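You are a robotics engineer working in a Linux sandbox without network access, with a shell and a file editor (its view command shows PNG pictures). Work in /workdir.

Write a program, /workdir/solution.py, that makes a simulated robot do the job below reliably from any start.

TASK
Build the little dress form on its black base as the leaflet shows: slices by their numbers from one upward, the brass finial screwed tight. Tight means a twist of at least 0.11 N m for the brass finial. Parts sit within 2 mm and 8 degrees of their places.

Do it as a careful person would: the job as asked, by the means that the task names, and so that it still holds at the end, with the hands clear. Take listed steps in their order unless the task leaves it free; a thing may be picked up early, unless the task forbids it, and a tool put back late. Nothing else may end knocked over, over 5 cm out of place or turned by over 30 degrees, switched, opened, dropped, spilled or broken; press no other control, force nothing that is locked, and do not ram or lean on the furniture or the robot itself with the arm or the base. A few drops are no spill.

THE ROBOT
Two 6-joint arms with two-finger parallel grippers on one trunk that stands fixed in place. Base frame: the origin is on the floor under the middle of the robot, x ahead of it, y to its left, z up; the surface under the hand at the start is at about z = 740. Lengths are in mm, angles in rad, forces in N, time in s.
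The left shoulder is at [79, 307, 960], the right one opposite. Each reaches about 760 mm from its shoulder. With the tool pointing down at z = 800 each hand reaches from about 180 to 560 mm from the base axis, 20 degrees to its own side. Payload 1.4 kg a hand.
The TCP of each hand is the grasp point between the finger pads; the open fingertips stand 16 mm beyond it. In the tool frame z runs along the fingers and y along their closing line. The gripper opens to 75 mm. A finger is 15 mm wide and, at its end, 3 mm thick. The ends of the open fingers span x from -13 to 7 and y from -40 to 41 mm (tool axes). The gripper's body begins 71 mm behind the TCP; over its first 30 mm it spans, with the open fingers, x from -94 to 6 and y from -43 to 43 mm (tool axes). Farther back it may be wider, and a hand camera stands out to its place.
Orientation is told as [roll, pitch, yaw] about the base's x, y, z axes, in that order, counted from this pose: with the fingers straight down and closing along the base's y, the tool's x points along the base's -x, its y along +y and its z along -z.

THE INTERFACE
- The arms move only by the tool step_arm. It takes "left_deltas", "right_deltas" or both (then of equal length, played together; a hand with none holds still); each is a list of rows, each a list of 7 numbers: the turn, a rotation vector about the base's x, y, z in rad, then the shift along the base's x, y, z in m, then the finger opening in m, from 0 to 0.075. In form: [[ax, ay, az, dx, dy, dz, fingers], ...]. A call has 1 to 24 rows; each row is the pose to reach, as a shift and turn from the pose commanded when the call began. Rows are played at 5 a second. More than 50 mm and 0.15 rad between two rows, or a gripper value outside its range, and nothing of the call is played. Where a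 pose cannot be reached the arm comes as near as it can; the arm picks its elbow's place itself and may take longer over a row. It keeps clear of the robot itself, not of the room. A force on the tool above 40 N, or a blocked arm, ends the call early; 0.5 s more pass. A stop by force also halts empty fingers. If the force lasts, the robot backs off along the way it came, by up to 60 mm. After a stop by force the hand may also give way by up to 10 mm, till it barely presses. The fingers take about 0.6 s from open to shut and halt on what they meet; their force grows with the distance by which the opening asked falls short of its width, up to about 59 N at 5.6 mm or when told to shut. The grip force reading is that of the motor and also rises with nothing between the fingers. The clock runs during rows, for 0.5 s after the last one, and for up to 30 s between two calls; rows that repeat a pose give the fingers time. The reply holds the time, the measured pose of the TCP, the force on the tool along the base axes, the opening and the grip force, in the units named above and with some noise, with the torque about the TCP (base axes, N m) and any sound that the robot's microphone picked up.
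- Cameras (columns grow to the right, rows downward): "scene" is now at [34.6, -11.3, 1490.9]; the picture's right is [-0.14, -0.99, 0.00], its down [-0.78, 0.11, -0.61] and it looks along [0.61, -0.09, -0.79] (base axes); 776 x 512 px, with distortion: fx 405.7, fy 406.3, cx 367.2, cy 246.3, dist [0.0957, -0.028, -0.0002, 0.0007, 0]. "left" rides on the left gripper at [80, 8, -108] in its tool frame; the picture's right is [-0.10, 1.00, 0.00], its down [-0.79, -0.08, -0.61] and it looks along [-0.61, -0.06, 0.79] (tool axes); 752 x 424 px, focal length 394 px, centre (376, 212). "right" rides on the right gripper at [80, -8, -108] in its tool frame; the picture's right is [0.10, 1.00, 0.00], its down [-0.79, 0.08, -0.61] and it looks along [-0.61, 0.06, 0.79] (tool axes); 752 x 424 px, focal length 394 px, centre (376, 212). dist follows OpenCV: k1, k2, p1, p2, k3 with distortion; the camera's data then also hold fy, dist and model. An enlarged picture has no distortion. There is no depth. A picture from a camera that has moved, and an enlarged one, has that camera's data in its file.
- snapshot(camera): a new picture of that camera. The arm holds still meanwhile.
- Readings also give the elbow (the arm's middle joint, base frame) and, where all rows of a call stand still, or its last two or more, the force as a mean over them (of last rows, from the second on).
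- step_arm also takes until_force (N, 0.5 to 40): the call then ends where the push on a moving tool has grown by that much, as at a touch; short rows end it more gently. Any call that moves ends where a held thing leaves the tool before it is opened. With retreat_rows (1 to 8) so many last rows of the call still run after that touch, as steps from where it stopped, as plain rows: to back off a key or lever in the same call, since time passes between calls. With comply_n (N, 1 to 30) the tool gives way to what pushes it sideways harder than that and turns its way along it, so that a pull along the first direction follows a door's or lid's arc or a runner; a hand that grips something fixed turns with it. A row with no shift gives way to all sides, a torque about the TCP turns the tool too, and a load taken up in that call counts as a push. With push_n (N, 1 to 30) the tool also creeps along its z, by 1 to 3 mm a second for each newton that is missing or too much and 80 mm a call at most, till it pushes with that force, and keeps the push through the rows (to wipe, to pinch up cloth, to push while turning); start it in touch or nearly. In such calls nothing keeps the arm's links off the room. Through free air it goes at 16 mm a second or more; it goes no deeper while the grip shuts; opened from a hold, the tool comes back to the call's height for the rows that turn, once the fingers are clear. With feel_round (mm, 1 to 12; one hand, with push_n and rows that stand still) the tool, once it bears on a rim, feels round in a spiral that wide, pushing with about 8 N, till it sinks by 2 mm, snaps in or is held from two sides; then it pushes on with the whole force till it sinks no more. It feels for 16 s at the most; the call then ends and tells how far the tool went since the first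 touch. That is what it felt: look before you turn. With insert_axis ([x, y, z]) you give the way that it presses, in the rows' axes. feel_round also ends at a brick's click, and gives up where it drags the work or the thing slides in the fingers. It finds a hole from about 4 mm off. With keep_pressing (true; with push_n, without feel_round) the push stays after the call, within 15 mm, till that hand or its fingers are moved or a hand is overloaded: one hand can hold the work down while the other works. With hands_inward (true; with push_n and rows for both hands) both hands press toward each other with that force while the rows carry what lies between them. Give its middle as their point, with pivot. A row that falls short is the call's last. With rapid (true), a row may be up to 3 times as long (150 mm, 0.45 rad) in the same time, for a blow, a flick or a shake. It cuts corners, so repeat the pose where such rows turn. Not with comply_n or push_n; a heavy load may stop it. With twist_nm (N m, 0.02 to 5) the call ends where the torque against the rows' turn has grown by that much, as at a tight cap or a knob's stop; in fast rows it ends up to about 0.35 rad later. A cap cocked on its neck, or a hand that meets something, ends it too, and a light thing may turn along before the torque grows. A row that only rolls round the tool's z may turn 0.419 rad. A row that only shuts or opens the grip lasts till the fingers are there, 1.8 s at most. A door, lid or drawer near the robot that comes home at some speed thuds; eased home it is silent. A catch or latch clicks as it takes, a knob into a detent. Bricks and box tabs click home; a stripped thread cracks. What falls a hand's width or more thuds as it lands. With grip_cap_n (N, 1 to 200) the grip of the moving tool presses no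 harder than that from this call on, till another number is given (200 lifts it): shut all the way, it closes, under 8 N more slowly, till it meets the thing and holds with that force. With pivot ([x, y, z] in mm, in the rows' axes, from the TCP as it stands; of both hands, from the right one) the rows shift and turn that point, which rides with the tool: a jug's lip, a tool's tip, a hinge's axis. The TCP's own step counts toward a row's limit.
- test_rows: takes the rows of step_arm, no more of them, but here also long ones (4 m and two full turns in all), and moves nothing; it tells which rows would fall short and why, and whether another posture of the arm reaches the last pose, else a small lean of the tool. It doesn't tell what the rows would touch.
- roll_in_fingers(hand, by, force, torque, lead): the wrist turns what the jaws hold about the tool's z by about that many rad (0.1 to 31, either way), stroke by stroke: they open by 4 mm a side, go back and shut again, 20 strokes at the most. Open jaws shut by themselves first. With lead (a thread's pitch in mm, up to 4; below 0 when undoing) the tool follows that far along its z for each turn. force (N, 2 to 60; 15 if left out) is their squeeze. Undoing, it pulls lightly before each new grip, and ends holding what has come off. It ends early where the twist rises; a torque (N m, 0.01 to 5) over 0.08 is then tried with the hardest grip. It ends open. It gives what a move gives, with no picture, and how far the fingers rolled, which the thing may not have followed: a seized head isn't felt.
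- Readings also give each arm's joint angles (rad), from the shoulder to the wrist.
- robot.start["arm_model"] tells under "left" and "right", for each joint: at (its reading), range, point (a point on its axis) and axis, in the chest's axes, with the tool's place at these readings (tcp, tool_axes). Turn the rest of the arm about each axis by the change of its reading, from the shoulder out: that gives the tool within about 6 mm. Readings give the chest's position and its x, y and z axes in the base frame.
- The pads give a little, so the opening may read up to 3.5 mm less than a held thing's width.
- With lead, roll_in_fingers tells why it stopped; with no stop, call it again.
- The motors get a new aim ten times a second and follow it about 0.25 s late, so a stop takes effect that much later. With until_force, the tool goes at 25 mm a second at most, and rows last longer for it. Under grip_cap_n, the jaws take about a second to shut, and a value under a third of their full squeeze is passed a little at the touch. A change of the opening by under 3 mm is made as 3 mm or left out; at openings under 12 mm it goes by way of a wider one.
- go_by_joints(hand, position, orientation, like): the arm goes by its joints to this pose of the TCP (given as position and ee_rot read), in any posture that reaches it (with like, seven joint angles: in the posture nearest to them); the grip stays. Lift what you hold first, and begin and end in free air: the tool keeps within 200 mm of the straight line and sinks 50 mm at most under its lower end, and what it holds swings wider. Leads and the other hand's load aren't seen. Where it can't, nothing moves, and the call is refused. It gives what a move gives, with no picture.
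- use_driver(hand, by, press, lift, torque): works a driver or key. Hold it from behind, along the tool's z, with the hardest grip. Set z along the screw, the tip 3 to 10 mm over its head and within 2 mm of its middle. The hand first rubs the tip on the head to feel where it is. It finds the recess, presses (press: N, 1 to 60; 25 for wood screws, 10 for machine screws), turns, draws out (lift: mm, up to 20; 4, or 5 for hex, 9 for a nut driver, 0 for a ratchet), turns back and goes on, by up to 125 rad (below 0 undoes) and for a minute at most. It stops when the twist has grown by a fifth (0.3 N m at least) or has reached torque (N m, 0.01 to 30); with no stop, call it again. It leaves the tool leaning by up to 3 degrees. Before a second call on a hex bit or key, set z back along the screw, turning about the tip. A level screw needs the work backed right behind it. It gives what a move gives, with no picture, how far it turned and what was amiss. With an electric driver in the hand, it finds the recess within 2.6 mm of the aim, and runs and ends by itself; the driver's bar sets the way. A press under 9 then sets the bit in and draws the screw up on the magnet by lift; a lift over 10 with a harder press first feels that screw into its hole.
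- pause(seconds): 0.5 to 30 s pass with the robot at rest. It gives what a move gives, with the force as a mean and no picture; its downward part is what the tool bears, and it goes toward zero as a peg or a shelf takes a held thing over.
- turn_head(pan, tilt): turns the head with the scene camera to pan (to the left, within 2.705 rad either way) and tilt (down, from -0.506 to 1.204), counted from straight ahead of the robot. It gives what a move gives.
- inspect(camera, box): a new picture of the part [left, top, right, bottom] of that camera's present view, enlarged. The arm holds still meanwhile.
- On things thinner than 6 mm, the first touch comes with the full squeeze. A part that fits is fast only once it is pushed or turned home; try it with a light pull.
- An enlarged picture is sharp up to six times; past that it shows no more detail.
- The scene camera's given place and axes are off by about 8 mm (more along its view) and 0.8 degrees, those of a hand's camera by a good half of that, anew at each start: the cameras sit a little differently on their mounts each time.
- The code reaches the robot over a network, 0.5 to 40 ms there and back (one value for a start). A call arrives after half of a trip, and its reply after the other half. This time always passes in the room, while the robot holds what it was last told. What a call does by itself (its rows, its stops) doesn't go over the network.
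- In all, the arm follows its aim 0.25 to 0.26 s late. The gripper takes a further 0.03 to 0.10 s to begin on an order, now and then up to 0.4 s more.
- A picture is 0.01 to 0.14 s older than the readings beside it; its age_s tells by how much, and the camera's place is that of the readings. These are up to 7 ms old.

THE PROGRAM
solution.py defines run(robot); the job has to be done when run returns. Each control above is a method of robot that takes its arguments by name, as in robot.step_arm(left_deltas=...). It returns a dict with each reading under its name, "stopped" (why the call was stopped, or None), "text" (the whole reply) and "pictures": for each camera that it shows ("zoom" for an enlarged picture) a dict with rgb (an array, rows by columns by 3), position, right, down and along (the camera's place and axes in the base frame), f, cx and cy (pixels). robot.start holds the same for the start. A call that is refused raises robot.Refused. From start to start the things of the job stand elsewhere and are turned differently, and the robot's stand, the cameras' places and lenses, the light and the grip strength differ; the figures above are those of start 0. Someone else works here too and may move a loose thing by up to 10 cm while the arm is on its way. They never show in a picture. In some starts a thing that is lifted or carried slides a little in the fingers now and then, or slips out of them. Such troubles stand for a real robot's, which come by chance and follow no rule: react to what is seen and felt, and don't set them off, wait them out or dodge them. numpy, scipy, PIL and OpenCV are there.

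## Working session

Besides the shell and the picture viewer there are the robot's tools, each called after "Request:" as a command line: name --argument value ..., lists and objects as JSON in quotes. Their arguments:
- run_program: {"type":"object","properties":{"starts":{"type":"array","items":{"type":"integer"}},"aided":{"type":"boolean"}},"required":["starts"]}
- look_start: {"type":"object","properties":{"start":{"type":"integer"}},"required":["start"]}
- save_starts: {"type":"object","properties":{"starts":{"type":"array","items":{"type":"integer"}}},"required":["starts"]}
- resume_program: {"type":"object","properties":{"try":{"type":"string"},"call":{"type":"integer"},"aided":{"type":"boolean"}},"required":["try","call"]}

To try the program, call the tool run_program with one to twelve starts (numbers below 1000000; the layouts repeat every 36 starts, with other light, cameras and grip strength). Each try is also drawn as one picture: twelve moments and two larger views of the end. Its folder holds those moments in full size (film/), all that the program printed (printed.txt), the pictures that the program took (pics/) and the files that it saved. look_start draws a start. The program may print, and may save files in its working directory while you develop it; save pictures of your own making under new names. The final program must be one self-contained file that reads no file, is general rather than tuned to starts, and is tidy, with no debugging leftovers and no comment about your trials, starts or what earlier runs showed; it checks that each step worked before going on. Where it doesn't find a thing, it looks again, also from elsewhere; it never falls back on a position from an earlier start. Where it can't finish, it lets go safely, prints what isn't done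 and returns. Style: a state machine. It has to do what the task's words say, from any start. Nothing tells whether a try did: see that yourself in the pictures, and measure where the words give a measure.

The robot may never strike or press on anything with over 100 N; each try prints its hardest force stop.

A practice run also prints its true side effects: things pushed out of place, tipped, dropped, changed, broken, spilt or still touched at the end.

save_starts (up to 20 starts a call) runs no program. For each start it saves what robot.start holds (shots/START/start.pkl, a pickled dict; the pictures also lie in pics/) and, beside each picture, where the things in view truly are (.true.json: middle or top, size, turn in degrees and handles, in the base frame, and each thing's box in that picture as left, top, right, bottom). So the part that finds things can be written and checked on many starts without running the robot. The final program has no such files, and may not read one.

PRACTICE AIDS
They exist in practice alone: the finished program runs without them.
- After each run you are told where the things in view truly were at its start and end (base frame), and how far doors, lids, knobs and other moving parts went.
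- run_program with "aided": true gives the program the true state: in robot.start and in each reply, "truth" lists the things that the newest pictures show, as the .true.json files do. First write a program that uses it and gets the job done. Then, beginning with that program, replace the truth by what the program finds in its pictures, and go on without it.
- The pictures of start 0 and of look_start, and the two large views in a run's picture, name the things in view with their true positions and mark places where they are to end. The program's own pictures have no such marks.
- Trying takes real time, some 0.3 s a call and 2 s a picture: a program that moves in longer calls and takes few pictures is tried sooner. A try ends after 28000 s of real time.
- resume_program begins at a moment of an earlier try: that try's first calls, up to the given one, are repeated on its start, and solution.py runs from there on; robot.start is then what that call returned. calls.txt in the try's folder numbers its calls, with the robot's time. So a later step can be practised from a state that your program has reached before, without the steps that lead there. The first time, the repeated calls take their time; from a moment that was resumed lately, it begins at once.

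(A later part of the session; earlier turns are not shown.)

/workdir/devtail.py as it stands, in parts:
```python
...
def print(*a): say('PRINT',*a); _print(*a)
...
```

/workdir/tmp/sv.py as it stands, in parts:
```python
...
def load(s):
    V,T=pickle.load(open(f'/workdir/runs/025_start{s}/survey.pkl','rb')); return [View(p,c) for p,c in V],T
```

```bash
cd /workdir; cat src/g_survey.py src/h_wrench.py
```

```text
# ---------------------------------------------------------------- surveying the table with the scene camera

CELL = 3.0
GRID = np.stack(np.meshgrid(np.arange(150, 1100, CELL), np.arange(-1000, 1000, CELL), TABLE + 4, indexing="ij"), -1)[:, :, 0]
IN_REACH = np.min([norm(GRID - shoulder(hand)) for hand in SIDE], 0) < 850
LARGE = 16000.0  # a blob of more square mm than this is no single part
ALL_ROUND = turn(2, np.radians(np.arange(0, 360, 15)))
RECOGNISED = 0.42  # the least score with which a part is taken for found
NUMERALS = (  # as printed on the slices: a bit for each square mm, a word for each row
    "070 0f0 3f0 770 670 070 070 070 070 070 070 070 070 070 7ff 7ff",
    "020 1fc 3fe 70e 70e 00e 00e 01c 078 0f0 1e0 3c0 380 780 7fe 7fe",
    "060 3fc 3fe 70e 20e 00e 01c 0f8 0fc 01e 00e 60e 70e 7fe 3fc 1f8",
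    "010 03c 07c 07c 0dc 0dc 19c 39c 31c 61c e1f fff fff 01c 01c 01c",
    "3fc 3fe 3fc 300 700 700 7fc 7fe 78e 00f 007 007 70e 79e 3fc 0f0",
    "000 000 000 3e0 660 600 c00 fe0 e60 e30 630 666 3e6 000 000 000",
    "7fe 7ff 7fe 00e 00c 01c 038 038 070 070 0e0 0e0 0e0 1c0 1c0 1c0",
    "0f0 3fc 39e 70e 70e 70e 39c 1f8 3fc 70e 70e 706 70e 78e 3fc 0f0",
    "000 000 000 3c0 660 e60 c30 670 7f0 330 060 666 7c6 000 000 000")


@dataclass
class Find:
    name: str
    score: float
    pose: np.ndarray
    view: View
    eye: np.ndarray


def legibility(view, name, T):
    """How well the top of a slice at pose T shows its number on both sides of the peg."""
    ink = np.float32([[int(bit) for bit in f"{int(row, 16):012b}"] for row in NUMERALS[SLICES.index(name)].split()])
    x, y = np.meshgrid(np.arange(-28.5, 29), np.arange(9.5, -10, -1))
    face = view.sample(view.tones(), view.project(apply(T, np.stack([x, y, 0 * x + HEIGHT[name]], -1)))).mean(2)
    match = cv2.matchTemplate(-face, cv2.GaussianBlur(np.pad(ink, 1), (0, 0), 0.5), cv2.TM_CCOEFF_NORMED)
    return max(0.0, match[:, :3].max() + match[:, -3:].max()) / 2


def silhouette(view, shape, T):
    mask = np.zeros(view.rgb.shape[:2], np.uint8)
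    for piece in shape.pieces:
        cv2.fillConvexPoly(mask, cv2.convexHull(view.project(apply(T, piece)).round().astype(np.int32)), 1)
    return mask


def resting(name):
    """A part's pose on the table when it is not turned."""
    return shift(z=TABLE) @ (LYING if name == "finial" else np.eye(4))


def laid_flat(name, T, eye):
    """The resting pose that looks most like T from the eye."""
    flat = turn(2, heading(T @ inv(resting(name)))) @ resting(name)
    middle, wanted = apply(T, SHAPE[name].middle), apply(flat, SHAPE[name].middle)
    return shift(*eye + (middle - eye) * (wanted[2] - eye[2]) / (middle[2] - eye[2]) - wanted) @ flat


def recognise(view, point, width, names):
    """A find for each part that might make a blob of this half width."""
    green = view.tint(1, 0)
    things = green < np.percentile(green, 80) - 0.13
    for name in names:
        shape, rest = OUTLINE[name], resting(name)
        if not width - 22 < np.ptp(shape.points[:, 1]) / 2 < 2 * width + 6:
            continue
        prior = laid_flat(name, shift(*point - apply(rest, shape.middle)) @ rest, view.eye)
        turns = inv(rest) @ ALL_ROUND[:1 if name in ("neck", "disc") else None] @ rest
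        fit = view.find(shape, prior, weights([0.015, 0.015, 0.15], [8, 8, 6]), 8 + shape.radius / 3, turns)
        options = [(1.0, fit)]
        if name in KEYED:
            back = shift(*apply(fit.pose, shape.middle * [2, 2, 0]) - fit.pose[:3, 3]) @ fit.pose @ turn(2, np.pi)
            fits = fit, view.find(shape, back, weights([0.015, 0.015, 0.05], 5), 4)
            options = [(0.4 + 0.7 * legibility(view, name, fit.pose) if name in SLICES else 1.0, fit) for fit in fits]
        share, fit = max(options, key=lambda option: option[0] * option[1].quality)
        inside = silhouette(view, shape, fit.pose)
        around = cv2.distanceTransform(1 - inside, cv2.DIST_L2, 3) < 5 * view.scale(fit.pose)
        thing = view.brass() > 0.5 if shape.knurled else things
        overlap = (thing & (inside > 0)).sum() / max(1, (thing & around | (inside > 0)).sum())
        yield Find(name, share * np.sqrt(fit.quality) * overlap ** 2, fit.pose, view, view.eye)


class Chart:
    """A plan of the table, made from one wide picture: where its top shows and where something stands on it."""

    def __init__(self, view):
        self.view, self.pixels = view, view.project(GRID)
        shown = view.inside(self.pixels, 1)
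        green = np.where(shown, view.sample(view.tint(1, 0), self.pixels), -1)
        usual = np.percentile(green[shown & (GRID[..., 0] < 800)], 80)
        nearby = ndimage.maximum_filter(ndimage.uniform_filter(green, 7), 45)
        labels = ndimage.label(ndimage.binary_opening(green > np.clip(nearby, usual - 0.1, usual) - 0.12))[0]
        areas = np.bincount(labels[labels > 0], minlength=1)
        self.bare = (areas > areas.max() / 8)[labels]
        top = self.bare.astype(np.uint8)
        self.top = cv2.fillConvexPoly(top, cv2.convexHull(cv2.findNonZero(top)), 1) > 0 if top.any() else self.bare

    def behind(self, covers):
        """The cells that shapes, given as (shape, pose), hide."""
        mask = sum((silhouette(self.view, *cover) for cover in covers), np.zeros(self.view.size[::-1], np.float32))
        return self.view.sample(mask, self.pixels) > 0.5

    def blobs(self):
        """The cells in the middle of what stands on the table and its half widths; lone things come first."""
        things = ndimage.binary_opening(self.top & ~self.bare, iterations=2)
        depth = ndimage.gaussian_filter(ndimage.distance_transform_edt(things) * CELL, 1.0)
        labels = ndimage.label(things)[0]
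        large = np.bincount(labels.ravel()) * CELL ** 2 > LARGE
        peaks = (depth == ndimage.maximum_filter(depth, 9)) & (depth > 4) & (depth < 75) & IN_REACH
        return sorted(((cell, depth[cell]) for cell in zip(*np.nonzero(peaks))),
                      key=lambda blob: (large[labels[blob[0]]], -blob[1]))

    def furnish(self, room):
        """Tell the room of the large things on the table, of what may stand beyond it and of its free top."""
        def distance(cells):
            return ndimage.distance_transform_edt(~cells) * CELL

        def fence(cells, height):
            points = GRID[cells & ~ndimage.binary_erosion(cells) & IN_REACH, :2]
            points = points[np.unique((points // 20).astype(int), axis=0, return_index=True)[1]]
            return np.c_[points, np.full((len(points), 2), [8, TABLE + height])]

        depth = GRID[..., :2] @ room.base[:2, 1]
        depth -= depth[self.top].min()
        things = ndimage.binary_opening(self.top & ~self.bare & (distance(self.behind(room.covers())) > 25), iterations=3)
        labels = ndimage.label(things)[0]
        large = [labels == k for k in np.nonzero(np.bincount(labels.ravel()) * CELL ** 2 > LARGE)[0] if k]
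        fences = [fence(cells, 260 if depth[cells].max() > depth[self.top].max() - 120 else 80) for cells in large]
        beyond = distance(self.top)
        fences += [fence((abs(beyond - away) < CELL) & (depth > 170), height) for away, height in ((44, 112), (100, 260))]
        room.fixtures = np.concatenate(fences)
        free = (distance(sum(large, ~self.top)) > 55) & (norm(GRID[..., :2] - room.base[:2, 3]) < 480) & IN_REACH
        room.spots = GRID[::10, ::10, :2][free[::10, ::10]]


def search(eye, names, wanted, covers):
    """Look at the blobs that the covers leave unexplained till the wanted parts are found; eye is the head or an arm."""
    chart, views, found = Chart(eye.look()), [], {}
    known = chart.behind(covers + chart.view.covers)
    for cell, width in chart.blobs()[:45]:
        if all(name in found and found[name].score > 0.6 for name in wanted):
            break
        if known[cell]:
            continue
        point = GRID[cell]
        view = next((view for view in views
                     if view.inside(view.project(point), (1.5 * width + 18) * view.scale(shift(*point)))), None)
        if view is None:
            view = eye.look(point, 70)
            views.append(view)
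        best = max(recognise(view, point, width, names), key=lambda find: find.score, default=None)
        if best and best.score > (found[best.name].score if best.name in found else RECOGNISED):
            found[best.name] = best
            known |= chart.behind([(SHAPE[best.name], best.pose)])
    return list(found.values())


class Head:
    """The scene camera."""

    def __init__(self, robot):
        self.robot, self.lens, self.fix = robot, robot.start["pictures"]["scene"], np.eye(4)

    @property
    def camera(self):
        return camera_pose(self.lens) @ self.fix

    def aim(self, pan, tilt):
        self.robot.turn_head(pan=pan, tilt=tilt)
        self.lens = self.robot.snapshot(camera="scene")["pictures"]["scene"]

    def look(self, point=(500, 0, TABLE), radius=2000.0):
        box = zoom_box(self.lens, self.camera, point, radius)
        return View(self.robot.inspect(camera="scene", box=box)["pictures"]["zoom"], self.camera)

    def level(self, finds):
        """Correct the camera's height and lean, and the finds with it, so that the parts stand flat on the table."""
        rows, vague = [0, 1, 5], weights(0.05, 30)
        total, pull = weights(0.014, 10)[np.ix_(rows, rows)], np.zeros(3)
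        for find in finds:
            fit = find.view.fit(OUTLINE[find.name], find.pose, find.pose, vague, (0.8, 0.5, 0.35, 0.35))
            x, y = fit.pose[:2, 3] - self.camera[:2, 3]
            rate = np.array([[1, 0, 0], [0, 1, 0], [y, -x, 1]])
            trust = inv(inv(fit.information / 4 + vague)[np.ix_(rows, rows)] + np.diag([0.005, 0.005, 2.0]) ** 2)
            total += rate.T @ trust @ rate
            pull += rate.T @ trust @ gap(laid_flat(find.name, fit.pose, self.camera[:3, 3]), fit.pose)[rows]
        change = np.zeros(6)
        change[rows] = np.linalg.solve(total, pull)
        self.fix = inv(camera_pose(self.lens)) @ nudge(self.camera, change)
        for find in finds:
            find.pose, find.eye = self.camera @ inv(find.view.camera) @ find.pose, self.camera[:3, 3]

    def posture(self, room):
        """How the top of the finished stack stands against the base: its sideways offset and its twist."""
        seat, trust = room.seat("finial"), weights([0.004, 0.004, 0.3], [4, 4, 0.05])
        view = self.look(room.base[:3, 3], 75)
        view.covers = room.covers()
        base = view.find(SHAPE["base"], room.base, trust, 6)
        view = self.look(apply(seat, [0, 0, -25]), 65)
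        view.covers = [(SHAPE["finial"], seat)]
        top = view.find(TOP, seat, trust, 12, turn(2, np.radians(np.arange(-80, 41, 8))))
        if top.quality < FAINT:
            raise Trouble("the top of the form is not to be seen")
        origin = base.pose if base.quality > FOUND else room.base
        return (top.pose - origin)[:3, 3] * [1, 1, 0], wrap(heading(top.pose) - heading(origin))


# ---------------------------------------------------------------- turning the finial

WRENCH_PITCH = np.radians(55)
KNURL = 21.8  # the finial's width where it is gripped


def knurl_grip(point, yaw):
    return shift(*point) @ pinch((0, 0, 9.0), yaw, WRENCH_PITCH, 5.0)


def stroke_range(room, arm):
    """The tool yaws, the lowest and the highest, between which an arm can turn the finial in one grip."""
    yaws = np.radians(np.arange(-120, 121, 3))
    Q = arm.solve(np.array([knurl_grip(room.seat("finial")[:3, 3] + 3 * UP, yaw) for yaw in yaws]))
    runs = ndimage.label((slack(Q) > 0.14) & (room.clearance(arm, Q, room.posts(), 42, tips=False) > 3))[0]
    yaws = yaws[runs == np.bincount(runs, runs > 0).argmax()] if runs.any() else np.zeros(1)
    spare = max(yaws[-1] - yaws[0] - 1.9, 0) / 2
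    return yaws[0] + spare, yaws[-1] - spare


class Wrench:
    """An arm that grips the finial from the side and swings round it."""

    def __init__(self, arm, span, top):
        self.arm, (self.low, self.high) = arm, span
        self.top, self.rise, self.yaw = top, 6.5, self.low  # the disc's top, the finial's height over it, the tool's yaw
        self.centres = {}  # where this arm finds the axis of the undisturbed stack, by the tool's yaw

    @property
    def point(self):
        return self.top[:3, 3] + self.rise * UP

    @property
    def bearing(self):
        return np.arctan2(self.top[1, 3], self.top[0, 3])

    @property
    def hides_top(self):
        """Whether the hand stands between the head and the stack."""
        return abs(self.yaw - self.bearing) < 0.6

    @property
    def aside(self):
        """The end of the stroke at which the head sees the stack best."""
        return max(self.low, self.high, key=lambda yaw: abs(yaw - self.bearing))

    def centre(self, yaw):
        yaws = sorted(self.centres)
        return np.array([np.interp(yaw, yaws, axis) for axis in np.array([self.centres[y] for y in yaws]).T])

    def path(self, yaw, step, change=np.zeros(3)):
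        shares = np.linspace(0, 1, int(abs(yaw - self.yaw) / step) + 2)[1:]
        return self.arm.solve(np.array([knurl_grip(self.point + t * change, self.yaw + t * (yaw - self.yaw)) for t in shares]))

    def measure(self):
        """Find the top of the stack and the finial on it."""
        view = self.arm.look(self.top[:3, 3] - 8 * UP, 44)
        view.covers.append((SHAPE["finial"], shift(z=self.rise) @ self.top))
        below = view.find(TOP, self.top, weights([0.01, 0.01, 0.05], 2.5), 7, turn(2, [-0.3, -0.15, 0, 0.15]))
        view.covers[-1] = TOP, below.pose
        above = view.find(SHAPE["finial"], below.pose @ shift(z=self.rise), weights(0.01, [0.3, 0.3, 2]), 3)
        if min(below.quality, above.quality) < 0.33:
            raise Trouble("the finial is not to be seen on its stud")
        self.top = standing(*below.pose[:2, 3], heading(below.pose), below.pose[2, 3])
        self.rise = above.pose[2, 3] - below.pose[2, 3]

    def swing(self, yaw):
        """Go round the finial with open jaws and look at it from there."""
        change = self.centre(yaw) - self.centre(self.yaw) if self.centres else np.zeros(3)
        self.arm.follow(self.path(yaw, 0.12, change), exact=True)
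        self.top, self.yaw = shift(*change) @ self.top, yaw
        self.measure()

    def take(self, yaw, force, within=1.6):
        self.swing(yaw)
        self.arm.settle(knurl_grip(self.point, yaw), within, scale=(15, 15, 10, 1, 1, 0.8))
        self.arm.grip(KNURL, force)

    def recentre(self, offset, heading):
        """Take in how the head sees the top: this far off the base's axis and turned to this heading."""
        error = self.top[:3, 3] - offset - self.centre(self.yaw)
        self.centres = {yaw: centre + error for yaw, centre in self.centres.items()}
        self.top = standing(*self.top[:2, 3], heading, self.top[2, 3])

    def centre_top(self):
        """Push the top, with the finial in the grip, onto the base's axis."""
        for _ in range(3):
            self.measure()
            change = (self.centre(self.yaw) - self.top[:3, 3]) * [1, 1, 0]
            if norm(change) < 0.5:
                return
            self.arm.settle(shift(*change) @ self.arm.pose, 0.4, scale=(10, 10, 10, 1, 1, 0.4), tries=2)

    def release(self):
        self.arm.jaws(42)

    def turn(self, yaws, **options):
        """Turn the gripped finial through these tool yaws, over the stack's axis; true if a twist limit ended it."""
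        path = []
        for yaw in yaws:
            change = (self.centre(yaw) - self.top[:3, 3]) * [1, 1, 0] + (self.centre(yaw) - self.centre(self.yaw)) * UP
            steps = self.path(yaw, 0.08, change)
            path += [*steps, steps[-1]]
            self.top, self.yaw = shift(*change) @ self.top, yaw
        stopped = self.arm.follow(path, free=False, **options)
        if stopped:
            self.yaw = heading(self.arm.pose @ DOWN)
            self.top = shift(*self.centre(self.yaw) - self.top[:3, 3]) @ self.top
        return stopped
```

```bash
cd /workdir; cat src/i_job.py; cat devtail.py
```

```text
# ---------------------------------------------------------------- the job

SEATED = 1.25  # the finial's height over the disc, as measured, below which it is about to bear on it
TWIST_LIMIT = 0.18  # N m, as the wrist reckons it
WIND_UP = np.radians(22)  # the stack gives 0.007 N m a degree, so this much spring shows a twist of over 0.15 N m
ROCKING = np.radians([36, -29, 23, -17, 12, -7, 3, 0])  # shares out the play of the joints between both ways
TRIES = ((0, 0), (0, 0), (1.2, 0), (-1.2, 0), (0, 1.2), (0, -1.2))  # how far aside a part is tried on its peg
PATIENCE = 10  # setbacks for each part


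def parked(arm):
    return shift(200, -520 * SIDE[arm.hand], 980) @ tool(-0.9 * SIDE[arm.hand], 0.1)


class Job:
    """A state machine: each state does one step, checks that it worked and returns the next state."""

    def __init__(self, robot):
        readings = dict(robot.start)
        self.robot, self.head, self.room = robot, Head(robot), Room()
        self.arms = [Arm(robot, hand, readings) for hand in SIDE]
        self.arm, self.move, self.gauge, self.wrench = self.arms[0], None, None, None
        self.setbacks = dict.fromkeys(ORDER, 0)
        self.calibrated = self.threaded = self.tight = False

    def run(self, state):
        while state:
            try:
                state = state()
            except (Trouble, self.robot.Refused) as trouble:
                print(f"{self.name}: {trouble}")
                self.setbacks[self.name] += 1
                state = None if state == self.give_up else self.give_up if self.setbacks[self.name] > PATIENCE else self.recover

    @property
    def name(self):
        """The part that is next to go on."""
        return ORDER[self.room.built]

    def other(self, arm):
        return self.arms[arm is self.arms[0]]

    def travel(self, arm, q, exact=False):
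        arm.follow(self.room.route(arm, q, self.other(arm)), exact)

    def park(self, arm):
        q = joints(arm.hand, parked(arm))
        if norm(q - arm.q) > 0.15:
            self.travel(arm, q)

    def make_room(self, poses):
        """Park the idle arm if it is near any of these tool poses."""
        idle = self.other(self.arm)
        balls = arm_balls(self.arm, self.arm.solve(np.array([T @ shift(z=-b) for T in poses for b in (0, BACK_OFF)])), 75)
        if self.room.clearance(idle, idle.q, np.zeros((1, 4)), idle.opening, other=balls)[0] < 40:
            self.park(idle)

    def eyes(self):
        """The cameras that search the table, each brought to its place in turn."""
        for arm in self.arms:
            self.park(arm)
        for pan, tilt in ((-0.1, 0.98), (-0.7, 1.05), (0.5, 1.05)):
            self.head.aim(pan, tilt)
            yield self.head
        for arm in self.arms if self.calibrated else ():
            for aside in (0, 280):
                point = self.room.base[:3, 3] + [50, -aside * SIDE[arm.hand], 0]
                self.travel(arm, self.room.lookout(arm, self.other(arm), point, 0.5 * SIDE[arm.hand]), True)
                yield arm
            self.park(arm)

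    # The states, in the order in which they are gone through.

    def begin(self):
        for arm in self.arms:
            arm.jump(joints(arm.hand, parked(arm)))
        return self.survey

    def survey(self):
        """Find the parts that are not charted, and any that have been moved."""
        room = self.room
        for eye in self.eyes():
            names = ORDER[room.built:]
            finds = search(eye, names, [name for name in names if name not in room.loose], room.covers())
            if room.base is None and len(finds) > 8:
                self.head.level(finds)
            room.loose.update({find.name: laid_flat(find.name, find.pose, find.eye) for find in finds})
            if "base" in room.loose:
                room.base, room.built = room.loose.pop("base"), 1
                Chart(eye.look()).furnish(room)
            if all(name in room.loose for name in ORDER[room.built:]):
                break
        if self.name not in room.loose:
            self.setbacks[self.name] += PATIENCE // 3
            raise Trouble("it is nowhere to be seen")
        return self.choose if self.calibrated else self.calibrate

    def calibrate(self):
        """Let each arm learn its errors by looking at its fingers and, from three sides, at the base."""
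        for arm in self.arms:
            fingers_found = False
            for side in (0.0, -0.7, 0.7):
                self.travel(arm, self.room.lookout(arm, self.other(arm), self.room.base[:3, 3], side), True)
                fingers_found = fingers_found or arm.find_fingers()
                arm.sight([SHAPE["base"]], self.room.base, "base", self.room.covers(), FAINT)
            self.park(arm)
        self.calibrated = True
        return self.choose

    def choose(self):
        self.move = self.room.plan(self.name, self.arms)
        self.arm = self.move.arm
        self.make_room([T @ self.move.grip.pose for T in (self.room.loose[self.name], self.move.goal)])
        return self.pick

    def pick(self):
        arm, name, grip, room = self.arm, self.name, self.move.grip, self.room
        shape, charted = SHAPE[name], room.loose[name]
        shapes = [shape, OUTLINE[name]] if name == "finial" else [shape]
        arm.opening = grip.opening
        self.travel(arm, arm.solve(charted @ grip.pose @ shift(z=-BACK_OFF)))
        covers = [cover for cover in room.covers() if cover[0] is not shape and norm((cover[1] - charted)[:2, 3]) < 200]
        del room.loose[name]
        arm.glide(arm.sight(shapes, charted, name, covers) @ grip.pose @ shift(z=-28))
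        seen = arm.sight(shapes, charted, name, covers)
        arm.glide(shift(z=1) @ seen @ grip.pose, 8, exact=True)
        fit = arm.look(apply(seen, shape.middle), shape.radius + 3).find(shape, seen, weights([0.008, 0.008, 0.02], 1.5), 5)
        if fit.quality < 0.33:
            raise Trouble("it is not between the fingers")
        arm.settle(fit.pose @ grip.pose, 1.2)
        hold = inv(arm.pose) @ fit.pose
        arm.grip(grip.width)
        arm.glide(shift(z=35) @ arm.pose)
        arm.load = name, hold
        arm.follow_load(arm.look(apply(arm.held, shape.middle), shape.radius), loose=True)
        return self.find_key if name == "neck" else self.replan if self.move.final else self.put_down

    def find_key(self):
        """The neck looks the same all round, so the other hand looks at the socket in its underside."""
        arm, watcher = self.arm, self.other(self.arm)
        side = SIDE[watcher.hand]
        self.travel(watcher, watcher.solve(shift(300, -300 * side, 980) @ tool(0.9 * side, 1.1)))
        self.travel(arm, self.room.showing(arm, watcher), True)
        fit = watcher.look(arm.held[:3, 3], 32).find(SOCKET, arm.held, weights(0.03, 4), 14, turn(2, np.arange(36) * np.pi / 18))
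        if fit.quality < FOUND:
            raise Trouble("its socket is not to be seen")
        arm.load = "neck", arm.load[1] @ turn(2, heading(inv(arm.held) @ fit.pose))
        return self.replan

    def replan(self):
        """Plan the rest of the move with the grip as it has turned out."""
        self.move = self.room.plan(self.name, self.arms, self.arm)
        self.make_room([self.move.goal @ self.move.grip.pose])
        return self.carry if self.move.final else self.put_down

    def put_down(self):
        """Set the part on the table, where it can be taken in a better grip."""
        arm, name, goal = self.arm, self.name, self.move.goal
        self.travel(arm, arm.solve(shift(z=35) @ goal @ inv(arm.load[1])))
        arm.follow_load(arm.look(apply(arm.held, SHAPE[name].middle), SHAPE[name].radius), loose=True)
        arm.glide(shift(z=6) @ goal @ inv(arm.load[1]))
        arm.glide(shift(z=-2) @ goal @ inv(arm.load[1]), 3, True, False)
        held = arm.held
        arm.let_go()
        fit = arm.look(apply(held, SHAPE[name].middle), SHAPE[name].radius + 8).find(SHAPE[name], held, weights(0.03, 3), 8)
        arm.glide(arm.pose @ shift(z=-45))
        if fit.quality < FOUND:
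            raise Trouble("it did not stay where it was put down")
        self.room.loose[name] = laid_flat(name, fit.pose, (arm.pose @ arm.mount)[:3, 3])
        return self.choose

    def carry(self):
        """Bring the part over the stack and the other hand's camera to its side."""
        arm, watcher, room, goal = self.arm, self.other(self.arm), self.room, self.move.goal
        below, seat = stack(room.built), room.seat(self.name)
        above = shift(z=PEG_HEIGHT[ORDER[room.built - 1]] + 30) @ goal @ inv(arm.load[1])
        self.travel(arm, arm.solve(shift(*-20 * unit(above[:3, 2] * [1, 1, 0])) @ above))
        post = room.watch_post(watcher, arm, goal @ inv(arm.load[1]))
        if norm(post - watcher.q) > 0:
            self.travel(watcher, post, True)
        side_top = watcher.sight([below], seat, "stack", least=FAINT)
        arm.follow_load(arm.look(arm.held[:3, 3], SHAPE[self.name].radius + 8), loose=True)
        top = arm.sight([below], seat, "stack", least=FAINT)
        self.gauge = Gauge(arm, watcher, below, top, side_top, inv(seat) @ goal)
        self.gauge.hover(PEG_HEIGHT[ORDER[room.built - 1]] + 13)
        self.gauge.measure()
        return self.offer if self.name == "finial" else self.insert

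    def insert(self):
        """Line the part up and lower it till the peg has gone in, trying a little to each side if it has not."""
        arm, gauge, peg = self.arm, self.gauge, PEG_HEIGHT[ORDER[self.room.built - 1]]
        for aside in TRIES:
            gauge.align(peg + 2.5, aside)
            height = gauge.sink(peg - 5, aside)
            if height < peg - 2:
                return self.seat
            arm.glide(shift(z=peg + 3 - height) @ arm.pose, 3, True)
        raise Trouble("it does not go onto the peg")

    def seat(self):
        if self.gauge.sink(-1) > 1.2 and self.gauge.sink(-3) > 2.5:
            raise Trouble("it does not go home")
        self.arm.let_go()
        return self.check

    def check(self):
        """See whether the released part sits on its seat; if it sits askew on the stack, it is taken again."""
        gauge, self.gauge, errors = self.gauge, None, []
        for error in gauge.released(self.name):
            if abs(error[5]) < 2.2 and norm(error[:2]) < 0.07:
                self.room.built += 1
                return self.choose
            errors.append(error)
        if errors:
            self.room.loose[self.name] = nudge(self.move.goal, errors[0])
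        raise Trouble("it does not sit on its seat")

    def offer(self):
        """Lower the finial onto its stud. The thread takes it at a touch; after that, lifting it would lift the neck."""
        gauge, stud = self.gauge, PEG_HEIGHT["disc"]
        gauge.measure()
        for tried, aside in enumerate(TRIES):
            caught = not gauge.align(stud + 4, aside, stud + 0.8) and tried
            self.threaded = True
            if gauge.sink(stud - 3.5, aside) < stud - 0.6 or caught:
                return self.thread
            self.threaded = False
        raise Trouble("it does not go onto its stud")

    def thread(self):
        """Give the finial its first turn in the grip in which it was brought."""
        arm, axis, start = self.arm, shift(*self.arm.held[:3, 3]), self.arm.pose
        self.gauge = None
        arm.follow(arm.solve(shift(z=-0.03 * np.arange(1, 13)) @ axis @ turn(2, -0.08 * np.arange(1, 13)) @ inv(axis) @ start), True, False)
        arm.let_go(45)
        return self.engage

    def engage(self):
        """Bring the arm with the longest stroke to the finial and let it find the stack's axis from both ends."""
        room, seat = self.room, self.room.seat("finial")
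        self.arm = arm = max(self.arms, key=lambda arm: min(np.ptp(stroke_range(room, arm)), 1.45))
        rise, self.wrench = self.wrench.rise if self.wrench else 6.5, Wrench(arm, stroke_range(room, arm), seat)
        wrench, middle = self.wrench, np.mean(stroke_range(room, arm))
        wrench.rise, wrench.yaw, arm.opening = rise, middle, 42.0
        self.park(self.other(arm))
        room.loose["finial"] = shift(z=rise) @ seat
        self.travel(arm, arm.solve(knurl_grip(wrench.point, middle) @ shift(z=-45)), True)
        del room.loose["finial"]
        wrench.measure()
        arm.glide(knurl_grip(wrench.point, middle), 8)
        centres = {}
        for yaw in (middle, wrench.low, wrench.high):
            wrench.swing(yaw)
            centres[yaw] = wrench.top[:3, 3]
        wrench.centres = centres
        return self.straighten if self.tight else self.screw

    def screw(self):
        """Run the finial down with a grip so light that it would slip before it forced anything."""
        wrench = self.wrench
        for _ in range(45):
            before = wrench.rise
            for _ in range(4):
                if wrench.rise < SEATED:
                    return self.tighten
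                wrench.take(wrench.high, 12)
                wrench.turn([wrench.low])
                wrench.release()
            if before - wrench.rise < 0.25:
                break
        raise Trouble("it does not go down its thread")

    def tighten(self):
        """Turn till the twist stops the hand, with the stack wound up like a spring as the proof of it."""
        wrench, limit, start = self.wrench, TWIST_LIMIT, self.wrench.high
        for _ in range(12):
            wrench.take(start, 30)
            if not wrench.turn([wrench.low], twist_nm=limit):
                wrench.release()
                continue
            wound = None if wrench.hides_top else self.head.posture(self.room)[1]
            wrench.turn([min(wrench.yaw + 0.5, wrench.high)])
            wrench.release()
            wrench.arm.jump(wrench.arm.q)
            wrench.swing(wrench.aside)
            if wound is not None:
                self.tight = self.head.posture(self.room)[1] - wound > WIND_UP
                if self.tight:
                    return self.straighten
                limit += 0.03
            start = max(wrench.aside, wrench.low + 0.9)
        raise Trouble("it does not get tight")

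    def straighten(self):
        """Tightening has taken up the play of every joint one way: rock the top till it stands square over the base."""
        wrench = self.wrench
        for tried in range(10):
            wrench.swing(wrench.aside)
            offset, twist = self.head.posture(self.room)
            if norm(offset) < 0.9 + 0.07 * tried and abs(twist) < np.radians(4.5):
                return self.finish
            wrench.recentre(offset, heading(self.room.base) + twist)
            swings = (ROCKING if abs(twist) > np.radians(15) else ROCKING[-4:] if abs(twist) > np.radians(3.5) else
                      ROCKING[-1:]) - twist
            start = (wrench.low + wrench.high - max(swings.max(), 0) - min(swings.min(), 0)) / 2
            wrench.take(start, 15, 1.0)
            wrench.turn(start + swings)
            wrench.top = wrench.top @ turn(2, -twist)
            wrench.centre_top()
            wrench.release()
        raise Trouble("the form does not stand square")

    def finish(self):
        self.arm.let_go(70)
        for arm in self.arms:
            self.park(arm)
        offset, twist = self.head.posture(self.room)
        print(f"Built, with the finial tight; the top stands {norm(offset):.1f} mm and {np.degrees(twist):.0f} degrees off.")

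    def recover(self):
        """After a setback: get clear, then go on from what is still known."""
        arm = self.arm
        if self.room.base is None:
            return self.begin
        if arm.load and arm.width > 5 and not self.threaded:
            arm.glide(shift(z=25) @ arm.pose)
            try:
                arm.follow_load(arm.look(apply(arm.held, SHAPE[self.name].middle), SHAPE[self.name].radius + 12), loose=True)
            except Trouble:
                arm.load = None
                return self.recover
            self.gauge = None
            if self.setbacks[self.name] % 2 and self.name != "neck":
                return self.replan
            self.move = self.room.staging(self.name, self.arms, arm)
            return self.put_down
        if norm(joints(arm.hand, parked(arm)) - arm.q) > 0.15:
            arm.let_go(50)
        if self.threaded:
            return self.engage
        return self.check if self.gauge else self.choose if self.name in self.room.loose and self.calibrated else self.survey

    def give_up(self):
        """Put down what is in the hand, get clear and say what is not done."""
        left = ORDER[self.room.built:]
        print("Not done: " + ("the finial is not tight" if self.threaded and not self.tight else
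                              "the form is not squared up" if self.tight else "not put on: " + ", ".join(left)))
        if self.arm.load and not self.threaded:
            self.move = self.room.staging(self.name, self.arms, self.arm)
            self.put_down()
        for arm in self.arms:
            self.park(arm)


def run(robot):
    job = Job(robot)
    job.run(job.begin)


# ---- dev tail
import pickle as _pk, time as _tm, traceback as _tb, io as _io
np.set_printoptions(precision=1,suppress=True,linewidth=200)
LOG=[]; FITS=[]; STATE=dict(n=0,pic=0,clock=0.,truth=None)
_SL={(87,56):1,(87,57):2,(86,57):3,(81,54):4,(67,44):5,(70,45):6,(76,53):7,(79,55):8,(87,52):9}
_NM={'bun foot':'foot','turned stem':'stem','hem plate':'hem','shoulder piece':'shoulder','form neck':'neck','neck disc':'disc','brass finial':'finial','form base':'base'}
def tname(t): return 'slice %d'%_SL.get((int(t['size'][0]),int(t['size'][1])),0) if t['name']=='form slice' else _NM.get(t['name'])
def tr(*names): return ' '.join('%s%s y%d t%s'%(tname(t),np.array(t['centre'],int),t['yaw'],t.get('tilt')) for t in STATE['truth'] or [] if tname(t) in names)
class _Rec:
    def __init__(s,r): s.r=r; s.start=r.start; s.Refused=r.Refused
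    def __getattr__(s,name):
        def f(**k):
            r=getattr(s.r,name)(**k); STATE['n']+=1; STATE['clock']=r.get('clock',STATE['clock'])
            for p in r.get('pictures',{}).values(): STATE['pic']+=1; p['pic']=STATE['pic']
            if 'truth' in r and r['truth']: STATE['truth']=r['truth']
            LOG.append(dict(n=STATE['n'],name=name,args=k,r={a:b for a,b in r.items() if a!='pictures'},pics={c:{a:b for a,b in p.items() if a!='rgb'} for c,p in r.get('pictures',{}).items()}))
            for l in r.get('text','').split('\n'):
                if any(w in l for w in ('sound','heard','click','thud','crack','reach','stopped','microph','left the','slip')): say('TEXT',l)
            return r
        return f
_out=open('dev.txt','w')
def say(*a): _print('%d|%d|%.0f'%(STATE['n']+globals().get('N0',0),STATE['pic'],STATE['clock']),*a,file=_out,flush=True)
_print=print
def print(*a): say('PRINT',*a); _print(*a)
_vi=View.__init__
def _init(s,picture,*a,**k): _vi(s,picture,*a,**k); s.pic=picture.get('pic',0)
View.__init__=_init
def _name(shape): return next((k for k,v in [*SHAPE.items(),*OUTLINE.items(),('top',TOP),('socket',SOCKET)] if v is shape),getattr(shape,'name','fingers'))
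def _wrap(fn):
    def g(s,shape,*a,**k):
        STATE['depth']=STATE.get('depth',0)+1
        try: r=fn(s,shape,*a,**k)
        finally: STATE['depth']-=1
        if not STATE['depth'] and not STATE.get('mute'): FITS.append(dict(pic=s.pic,name=_name(shape),pose=r.pose,q=r.quality,info=r.information,length=r.length,camera=s.camera,f=s.f,c=s.centre,px=s.outline(shape,r.pose)[1].astype(np.float32),covers=[(_name(c),T) for c,T in s.covers],width=STATE.get('width'),args=a))
        return r
    return g
View.fit=_wrap(View.fit); View.find=_wrap(View.find)
_fg=fingers
def fingers(w): STATE['width']=w; return _fg(w)
_st=stack
def stack(n): s=_st(n); s.name='stack%d'%n; return s
def _after(cls,name,log):
    fn=getattr(cls,name)
    def g(s,*a,**k):
        n=len(FITS); c=STATE['n']
        try: r=fn(s,*a,**k)
        except Exception: say(' x',name,*['%.0f'%(100*f['q']) for f in FITS[n:]]); raise
        t=log(s,r,FITS[n:],*a)
        if t: say(' '+name,*['%.0f'%(100*f['q']) for f in FITS[n:]],*t)
        return r
    setattr(cls,name,g)
def _d(e): return np.degrees(e[:3]),e[3:]
_after(Arm,'sight',lambda s,r,F,sh,T,w,*a:(s.hand[0],w,*_d(gap(max(F,key=lambda f:f['q'])['pose'],T))))
_after(Arm,'find_fingers',lambda s,r,F:(r,s.mount[:3,3]))
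_after(Arm,'grip',lambda s,r,F,*a:(s.width,*a,*[f['q'].__round__(2) for f in FITS[-1:]]))
_fl=Arm.follow_load
def _follow(s,v,loose=False):
    H=s.load[1]; n=len(FITS); _fl(s,v,loose); d=gap(inv(H)@s.load[1],np.eye(4))
    if loose or norm(d[3:])>1 or norm(d[:3])>.03: say(' inhand',*['%.0f'%(100*f['q']) for f in FITS[n:]],*_d(d))
Arm.follow_load=_follow
_after(Gauge,'measure',lambda s,r,F:(*_d(r),'dv',(s.arm.held-F[-3]['pose'])[:3,3]-(F[-1]['pose']-F[-2]['pose'])[:3,3]) if len(F)>3 else ('down',r[3:]))
_after(Gauge,'sink',lambda s,r,F,h,*a:('STUCK',h,r) if r>h+3 else 0)
_rl=Gauge.released
def _released(s,n):
    for e in _rl(s,n): say(' released %.0f'%(100*FITS[-1]['q']),*_d(e),tr(n)); yield e
Gauge.released=_released
_after(Wrench,'measure',lambda s,r,F:('yaw %.0f'%np.degrees(s.yaw),s.top[:3,3],'tw %.0f rise %.2f'%(np.degrees(heading(s.top))+90,s.rise),tr('finial','neck')))
_after(Wrench,'turn',lambda s,r,F,y:(r,'yaw %.0f'%np.degrees(s.yaw),s.arm.readings[s.arm.hand+'_wrist_force'],s.arm.readings[s.arm.hand+'_torque']) if r or len(y)>1 else 0)
def _offsets():
    T={tname(t):t for t in STATE['truth'] or []}; out=[]
    for k in ORDER:
        if k not in T: continue
        t=T[k]; P=SHAPE[k].points; m=(P.min(0)+P.max(0))/2; y=np.radians(t['yaw']); c=np.array(t['centre'][:2])-(turn(2,y)[:2,:2]@m[:2])
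        out.append('%s%s:%.0f,%.0f,%d'%(k[0],k[-1],*c%100,t['yaw']+90))
    return out[-9::2]
_after(Head,'posture',lambda s,r,F,*a:(r[0][:2],'%.1f'%np.degrees(r[1]),*_offsets()))
_se=search
def search(eye,names,wanted,covers):
    STATE['mute']=1
    try: r=_se(eye,names,wanted,covers)
    finally: STATE['mute']=0
    say(' search',getattr(eye,'hand','head'),*['%s%s:%.0f'%(f.name[0],f.name[-1],100*f.score)+(str(f.pose[:2,3].round()) if len(r)<5 else '') for f in r]); return r
class _P(_pk.Pickler):
    def persistent_id(s,o):
        if isinstance(o,_Rec): return 'robot'
        if isinstance(o,type) and globals().get(o.__name__) is o: return o.__name__
def _dump(job,state):
    for x in [job.head]+job.arms: x.lens=dict(x.lens,rgb=np.zeros(x.lens['rgb'].shape[:2]+(0,)))
    for k in ('pictures','truth'): job.arms[0].readings.pop(k,0)
    with open('st_%d_%s_%s.pkl'%(STATE['n']+globals().get('N0',0),job.name.replace(' ',''),state),'wb') as f: _P(f).dump(job)
def _state(name):
    fn=getattr(Job,name)
    def g(s):
        if name in ('choose','carry','thread','engage','screw','tighten','straighten','recover','calibrate','find_key'): _dump(s,name)
        if name in ('pick','put_down','carry'): m=s.move; say('==' if name=='pick' else '--',name,s.name,s.arm.hand,np.degrees([heading(m.grip.pose@DOWN),lean(m.grip.pose@DOWN)]).round(),m.final,'%.1f'%m.cost,(s.room.loose[s.name] if name=='pick' else m.goal)[:2,3].round())
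        elif name not in ('choose','replan','insert','seat','check'): say('--',name)
        try: return fn(s)
        except Exception as e:
            if not isinstance(e,Trouble): say(_tb.format_exc()[-600:])
            raise
    setattr(Job,name,g)
for _n in 'begin survey calibrate choose pick find_key replan put_down carry insert seat check offer thread engage screw tighten straighten finish recover give_up'.split():
    if hasattr(Job,_n): _state(_n)
_run=run
def run(robot):
    t=_tm.time(); robot=_Rec(robot)
    try:
        if 'RESUME' in globals():
            u=_pk.Unpickler(open(RESUME,'rb')); u.persistent_load=lambda k: robot if k=='robot' else globals()[k]; job=u.load()
            globals().get('patch',lambda j:0)(job); job.run(getattr(job,globals().get('FROM') or RESUME[:-4].split('/')[-1].split('_',3)[3]))
        else: _run(robot)
    except Exception: say(_tb.format_exc()); print('CRASH',_tb.format_exc()[-700:])
    finally: _pk.dump((LOG,FITS),open('log.pkl','wb')); say('real',round(_tm.time()-t),'cpu',round(_tm.process_time()))
```

```bash
cd /workdir; cat lg.sh tplan.py tmp/ldst.py; ls runs | tail -20; python3 - <<'E'
import pickle,glob,collections,re
c=collections.Counter()
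for f in sorted(glob.glob('runs/0[23]*/log.pkl')):
    try: L=pickle.load(open(f,'rb'))
    except Exception as e: continue
    L=L[0] if isinstance(L,tuple) else L
    for e in L:
        t=e['r'].get('text','')
        for l in t.split('\n'):
            if re.match(r'^(clock|left_|right_|chest|head|Picture|picture)',l): continue
            c[re.sub(r'-?[\d.]+','#',l)[:230]]+=1
for k,v in c.most_common(40): print(v,k)
E
```

```text
#!/bin/bash
# lg.sh RUN[_startN] [from call] [to call] [grep -v pattern]: compact dev log
d=$(ls -d /workdir/runs/$1* | tail -1); grep -v -e "${4:-zzzz}" -e '^ *[~^]*$' $d/dev.txt | awk -F'|' -v a=${2:-0} -v b=${3:-99999} '$1+0>=a && $1+0<=b' | cut -c1-170 | sed 's/  */ /g; s/\[ /[/g; s/\([0-9]\)\.\([] ]\)/\1\2/g; s/ \]/]/g; s/-0\([] ]\)/0\1/g'
import sys,time,pickle,json; sys.path.insert(0,'/workdir/tmp')
from core import *
class R: start=pickle.load(open(f'/workdir/shots/0/start.pkl','rb'))
def world(s):
    room=Room(); room.__dict__.update(pickle.load(open(f'/workdir/tmp/room{s}.pkl','rb'))); return room,[Arm(R,h,dict(R.start)) for h in SIDE]
if __name__=='__main__':
  for s in map(int,sys.argv[1:]):
    room,arms=world(s); W=room.loose; print(s,room.base[:2,3].round(),end=': '); t=time.time()
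    for n in ORDER[1:]:
        txt=''
        try:
            for k in range(3):
                m=room.plan(n,arms); txt+='%s%.0f'%(m.arm.hand[0],m.cost)
                if m.final: break
                W[n]=m.goal
            w=arms[m.arm is arms[0]]; room.watch_post(w,m.arm,m.goal@m.grip.pose)
        except Trouble as e: txt+='NONE'+str(e)[3:8]
        print(n[0]+n[-1]+':'+txt,end=' '); W.pop(n); room.built+=1
    room.built-=1; print('t%.0f'%(time.time()-t),*[np.degrees(stroke_range(room,a)).round() for a in arms])
import pickle,sys,glob,numpy as np
exec(open('/workdir/tmp/core.py').read())
def ldst(f):
    u=pickle.Unpickler(open(f,'rb')); u.persistent_load=lambda k: None if k=='robot' else globals()[k]; return u.load()
def states(run): return sorted(glob.glob(f'/workdir/runs/{run}*/st_*.pkl'),key=lambda f:int(f.split('st_')[-1].split('_')[0]))
025_start11
025_start2
025_start3
025_start4
025_start5
025_start6
025_start7
025_start8
025_start9
026_start1
027_start1
028_start1
029_start1
030_start1
031_start10
031_start3
031_start4
031_start9
032_start1
033_start1
2374 # times; it has an f, cx and cy of its own
2295 right joints allow a turn about the tool's z of: [#, #]
883 left joints allow a turn about the tool's z of: [#, #]
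124 taken
10 stopped in row # (right hand): the torque grew by the amount asked; the commanded pose is now the measured one
2 stopped in row # (right hand): the held thing left the tool; the commanded pose is now the measured one
2 the left forearm leant on something, up to # N
1 heard: thud
1 heard: thud, thud
1 heard: thud, thud, thud
```

```bash
cd /workdir; ./lg.sh 031_start4 | tail -42 | cut -c1-150; echo; ./lg.sh 031_start10 | head -60 | cut -c1-150
```

```text
576|265|766 sight 55 r stack [0.1 0 0.9] [1 0.4 -0.1]
577|266|766 inhand 78 78 [0.2 0.1 0] [-0.3 0.1 0.1]
578|267|766 sight 33 l stack [0 0 -0.2] [-0.4 0.6 -0.2]
581|269|768 measure 77 78 68 73 [0.1 0.1 0] [0.6 -0.6 19.8] dv [0.4 -1.3 -0.1]
584|271|769 measure 76 64 75 70 [0.1 0.1 0.1] [0.3 -0.3 11.8] dv [0.3 -1.3 -0.2]
587|273|771 measure 76 74 down [0.3 -0.3 4.4]
590|275|773 measure 69 70 down [0.4 -0.3 0.1]
593|276|776 released 75 [0.2 0.2 0.3] [-0.2 0.5 -0.7] slice 8[392 160 964] y-91 t0
593|276|776 == pick slice 9 left [0 34] True 2.2 [248 86]
595|277|783 sight 89 l slice 9 [0 0 0.2] [1.9 0 -0.1]
597|278|784 sight 88 l slice 9 [0.4 0.5 -0.1] [-2.7 1.4 -1.7]
598|278|788 TEXT heard: thud, thud, thud
602|279|792 grip 10.7 12.0 0.87
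604|280|793 inhand 83 84 [0.1 -0.1 0.9] [0.2 -0.3 0.1]
604|280|793 -- carry slice 9 left [-1 33] True 1.0 [396 152]
607|281|807 x sight 8
607|281|807 PRINT slice 9: the stack is not where it was last seen
607|281|807 -- recover
607|281|807 PRINT slice 9: the left arm cannot go straight there
607|281|807 -- recover
607|281|807 PRINT slice 9: the left arm cannot go straight there
607|281|807 -- recover
607|281|807 PRINT slice 9: the left arm cannot go straight there
607|281|807 -- recover
607|281|807 PRINT slice 9: the left arm cannot go straight there
607|281|807 -- recover
607|281|807 PRINT slice 9: the left arm cannot go straight there
607|281|807 -- recover
607|281|807 PRINT slice 9: the left arm cannot go straight there
607|281|807 -- recover
607|281|807 PRINT slice 9: the left arm cannot go straight there
607|281|807 -- recover
607|281|807 PRINT slice 9: the left arm cannot go straight there
607|281|807 -- recover
607|281|807 PRINT slice 9: the left arm cannot go straight there
607|281|807 -- recover
607|281|807 PRINT slice 9: the left arm cannot go straight there
607|281|807 -- give_up
607|281|807 PRINT Not done: not put on: slice 9, shoulder, neck, disc, finial
607|281|807 -- put_down slice 9 left [-1 33] False 0.3 [360 320]
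609|282|813 inhand 88 88 [0.1 -0.1 -0.4] [0 0 0.1]
618|283|834 real 881 cpu 161

0|0|0 -- begin
2|0|3 -- survey
21|18|4 search head be:72 s8:73 s1:92 s2:74 s7:93 hm:79 s3:82 s6:76 s4:91 s9:90 ft:75 s5:79 sr:80 sm:84 nk:79 dc:79 fl:54
22|19|4 -- calibrate
25|20|54 find_fingers 88 True [78.3 -10.1 -107]
26|21|54 sight 65 r base [1.7 -0.5 0.3] [12.6 22.6 9.6]
28|22|58 sight 53 r base [0.6 0.1 -0.3] [-0.8 4 -3]
30|23|64 sight 51 r base [0.4 -0.4 -0.1] [-0.1 0.1 -2.1]
34|24|77 find_fingers 88 True [74.2 6 -107.6]
35|25|77 sight 67 l base [2.5 1.1 -2.9] [8.4 17.1 -9.8]
37|26|82 sight 59 l base [-0.6 0.8 -2] [-5.9 -0.6 3.4]
39|27|87 sight 51 l base [0.1 -0.1 -1] [0.7 -1.2 0.8]
41|27|94 == pick foot left [180 34] False 1.7 [262 341]
43|28|100 sight 82 l foot [-0.2 -0.3 -0.9] [-1.6 -4.2 1.8]
45|29|102 sight 83 l foot [0.2 0.1 0] [4.3 2.9 -1.5]
49|30|106 grip 10.8 12.0 0.84
51|31|107 inhand 74 72 [0.3 0 0.2] [0.4 -0.7 0]
51|31|107 -- put_down foot left [180 34] False 1.7 [300 440]
54|32|116 inhand 80 83 [0.1 0 -0.3] [0.5 0 0.4]
60|33|122 == pick foot left [70 40] True 0.0 [300 443]
63|34|130 sight 75 l foot [0.3 -0.3 -0.5] [3 -5.2 2.3]
65|35|132 sight 73 l foot [0.2 0.2 0.2] [2.4 0.1 -1.7]
70|36|138 grip 20.2 21.5 0.67
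72|37|139 inhand 68 69 [-0.5 -0.3 -0.2] [-0.9 -0.4 0.4]
72|37|139 -- carry foot left [70 40] True 0.0 [435 3]
76|38|153 sight 38 r stack [0.1 0 0.3] [-2.9 1.7 -3.7]
77|39|153 inhand 73 75 [0 0 0.6] [-0.1 -0.3 0.2]
78|40|153 sight 78 l stack [0.2 -0.2 -0.3] [-2.5 0.1 -1.4]
81|42|155 measure 72 70 48 55 [0.2 0.1 0] [-1.6 0.4 24.1] dv [1 -0.4 -0.1]
84|44|157 measure 70 71 50 58 [0.2 0.3 0] [-1.7 0.4 12.1] dv [0.6 -0.9 0.1]
91|46|164 measure 69 68 50 60 [-0.8 0.4 2.2] [-1.1 -0.6 12.6] dv [0.7 -0.9 0.1]
97|48|170 measure 69 67 49 58 [-0.3 0.1 1.4] [-0.6 0.3 12.8] dv [0.7 -0.8 0]
100|50|172 measure 69 57 down [0.4 -0.5 10.7]
100|50|172 sink 69 57 STUCK 6.0 10.716350473560965
104|52|174 measure 69 75 51 57 [0.4 0.1 0.3] [-0.7 1 10.7] dv [0.6 -0.8 0.1]
110|54|180 measure 69 66 50 58 [0.8 -0.3 -0.5] [1.1 0.7 12.3] dv [0.7 -0.4 -0.2]
114|56|183 measure 69 66 50 57 [0.5 0.3 0.2] [0 0.4 12.2] dv [0.7 -0.7 0]
117|58|185 measure 70 56 down [1.6 -0.2 11.2]
117|58|185 sink 70 56 STUCK 6.0 11.245119806223101
121|60|188 measure 70 68 51 57 [0.5 0.4 0.2] [-0.4 0.7 10.4] dv [0.7 -0.9 0.1]
128|62|195 measure 69 66 49 58 [0.9 0.2 0.5] [1.2 1.3 12.2] dv [0.6 -0.4 -0.1]
132|64|198 measure 69 66 48 57 [0.1 0.5 1.5] [1 0 12.2] dv [0.6 -0.5 -0.1]
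135|66|200 measure 70 57 down [4.1 -2 11.5]
135|66|200 sink 70 57 STUCK 6.0 11.51639866411358
139|68|202 measure 69 78 51 56 [0.3 0.2 0.3] [-0.9 1.2 10.8] dv [0.5 -0.6 0]
143|70|205 measure 69 66 49 59 [0.4 0 -0.1] [-1.3 -0.3 12.7] dv [0.7 -0.8 0]
146|72|207 measure 70 57 down [-0.8 -0.5 10]
146|72|207 sink 70 57 STUCK 6.0 10.049352463010223
150|74|210 measure 69 71 49 59 [0.5 0.4 0] [-1.7 1.6 11.6] dv [0.7 -0.5 -0.1]
156|76|216 measure 71 64 50 57 [0.5 -0.1 0.2] [0.7 1.3 13.1] dv [0.7 0 -0.4]
159|78|218 measure 70 56 down [0.9 0.8 11]
159|78|218 sink 70 56 STUCK 6.0 10.99882280466511
163|80|221 measure 68 76 50 61 [0.5 0.2 0.2] [-0.9 1.5 11.9] dv [0.6 -0.3 -0.3]
170|82|228 measure 69 67 47 58 [-0.1 0.1 0.5] [0 -0.6 12.9] dv [0.7 -0.2 -0.3]
173|84|230 measure 69 58 down [3.2 -2.9 11.8]
173|84|230 sink 69 58 STUCK 6.0 11.841070141799491
174|84|231 PRINT foot: it does not go onto the peg
174|84|231 -- recover
176|85|232 inhand 74 76 [-0.4 0.2 0.2] [-0.1 -0.3 -0.1]
176|85|232 -- carry foot left [69 41] True 0.0 [435 3]
```

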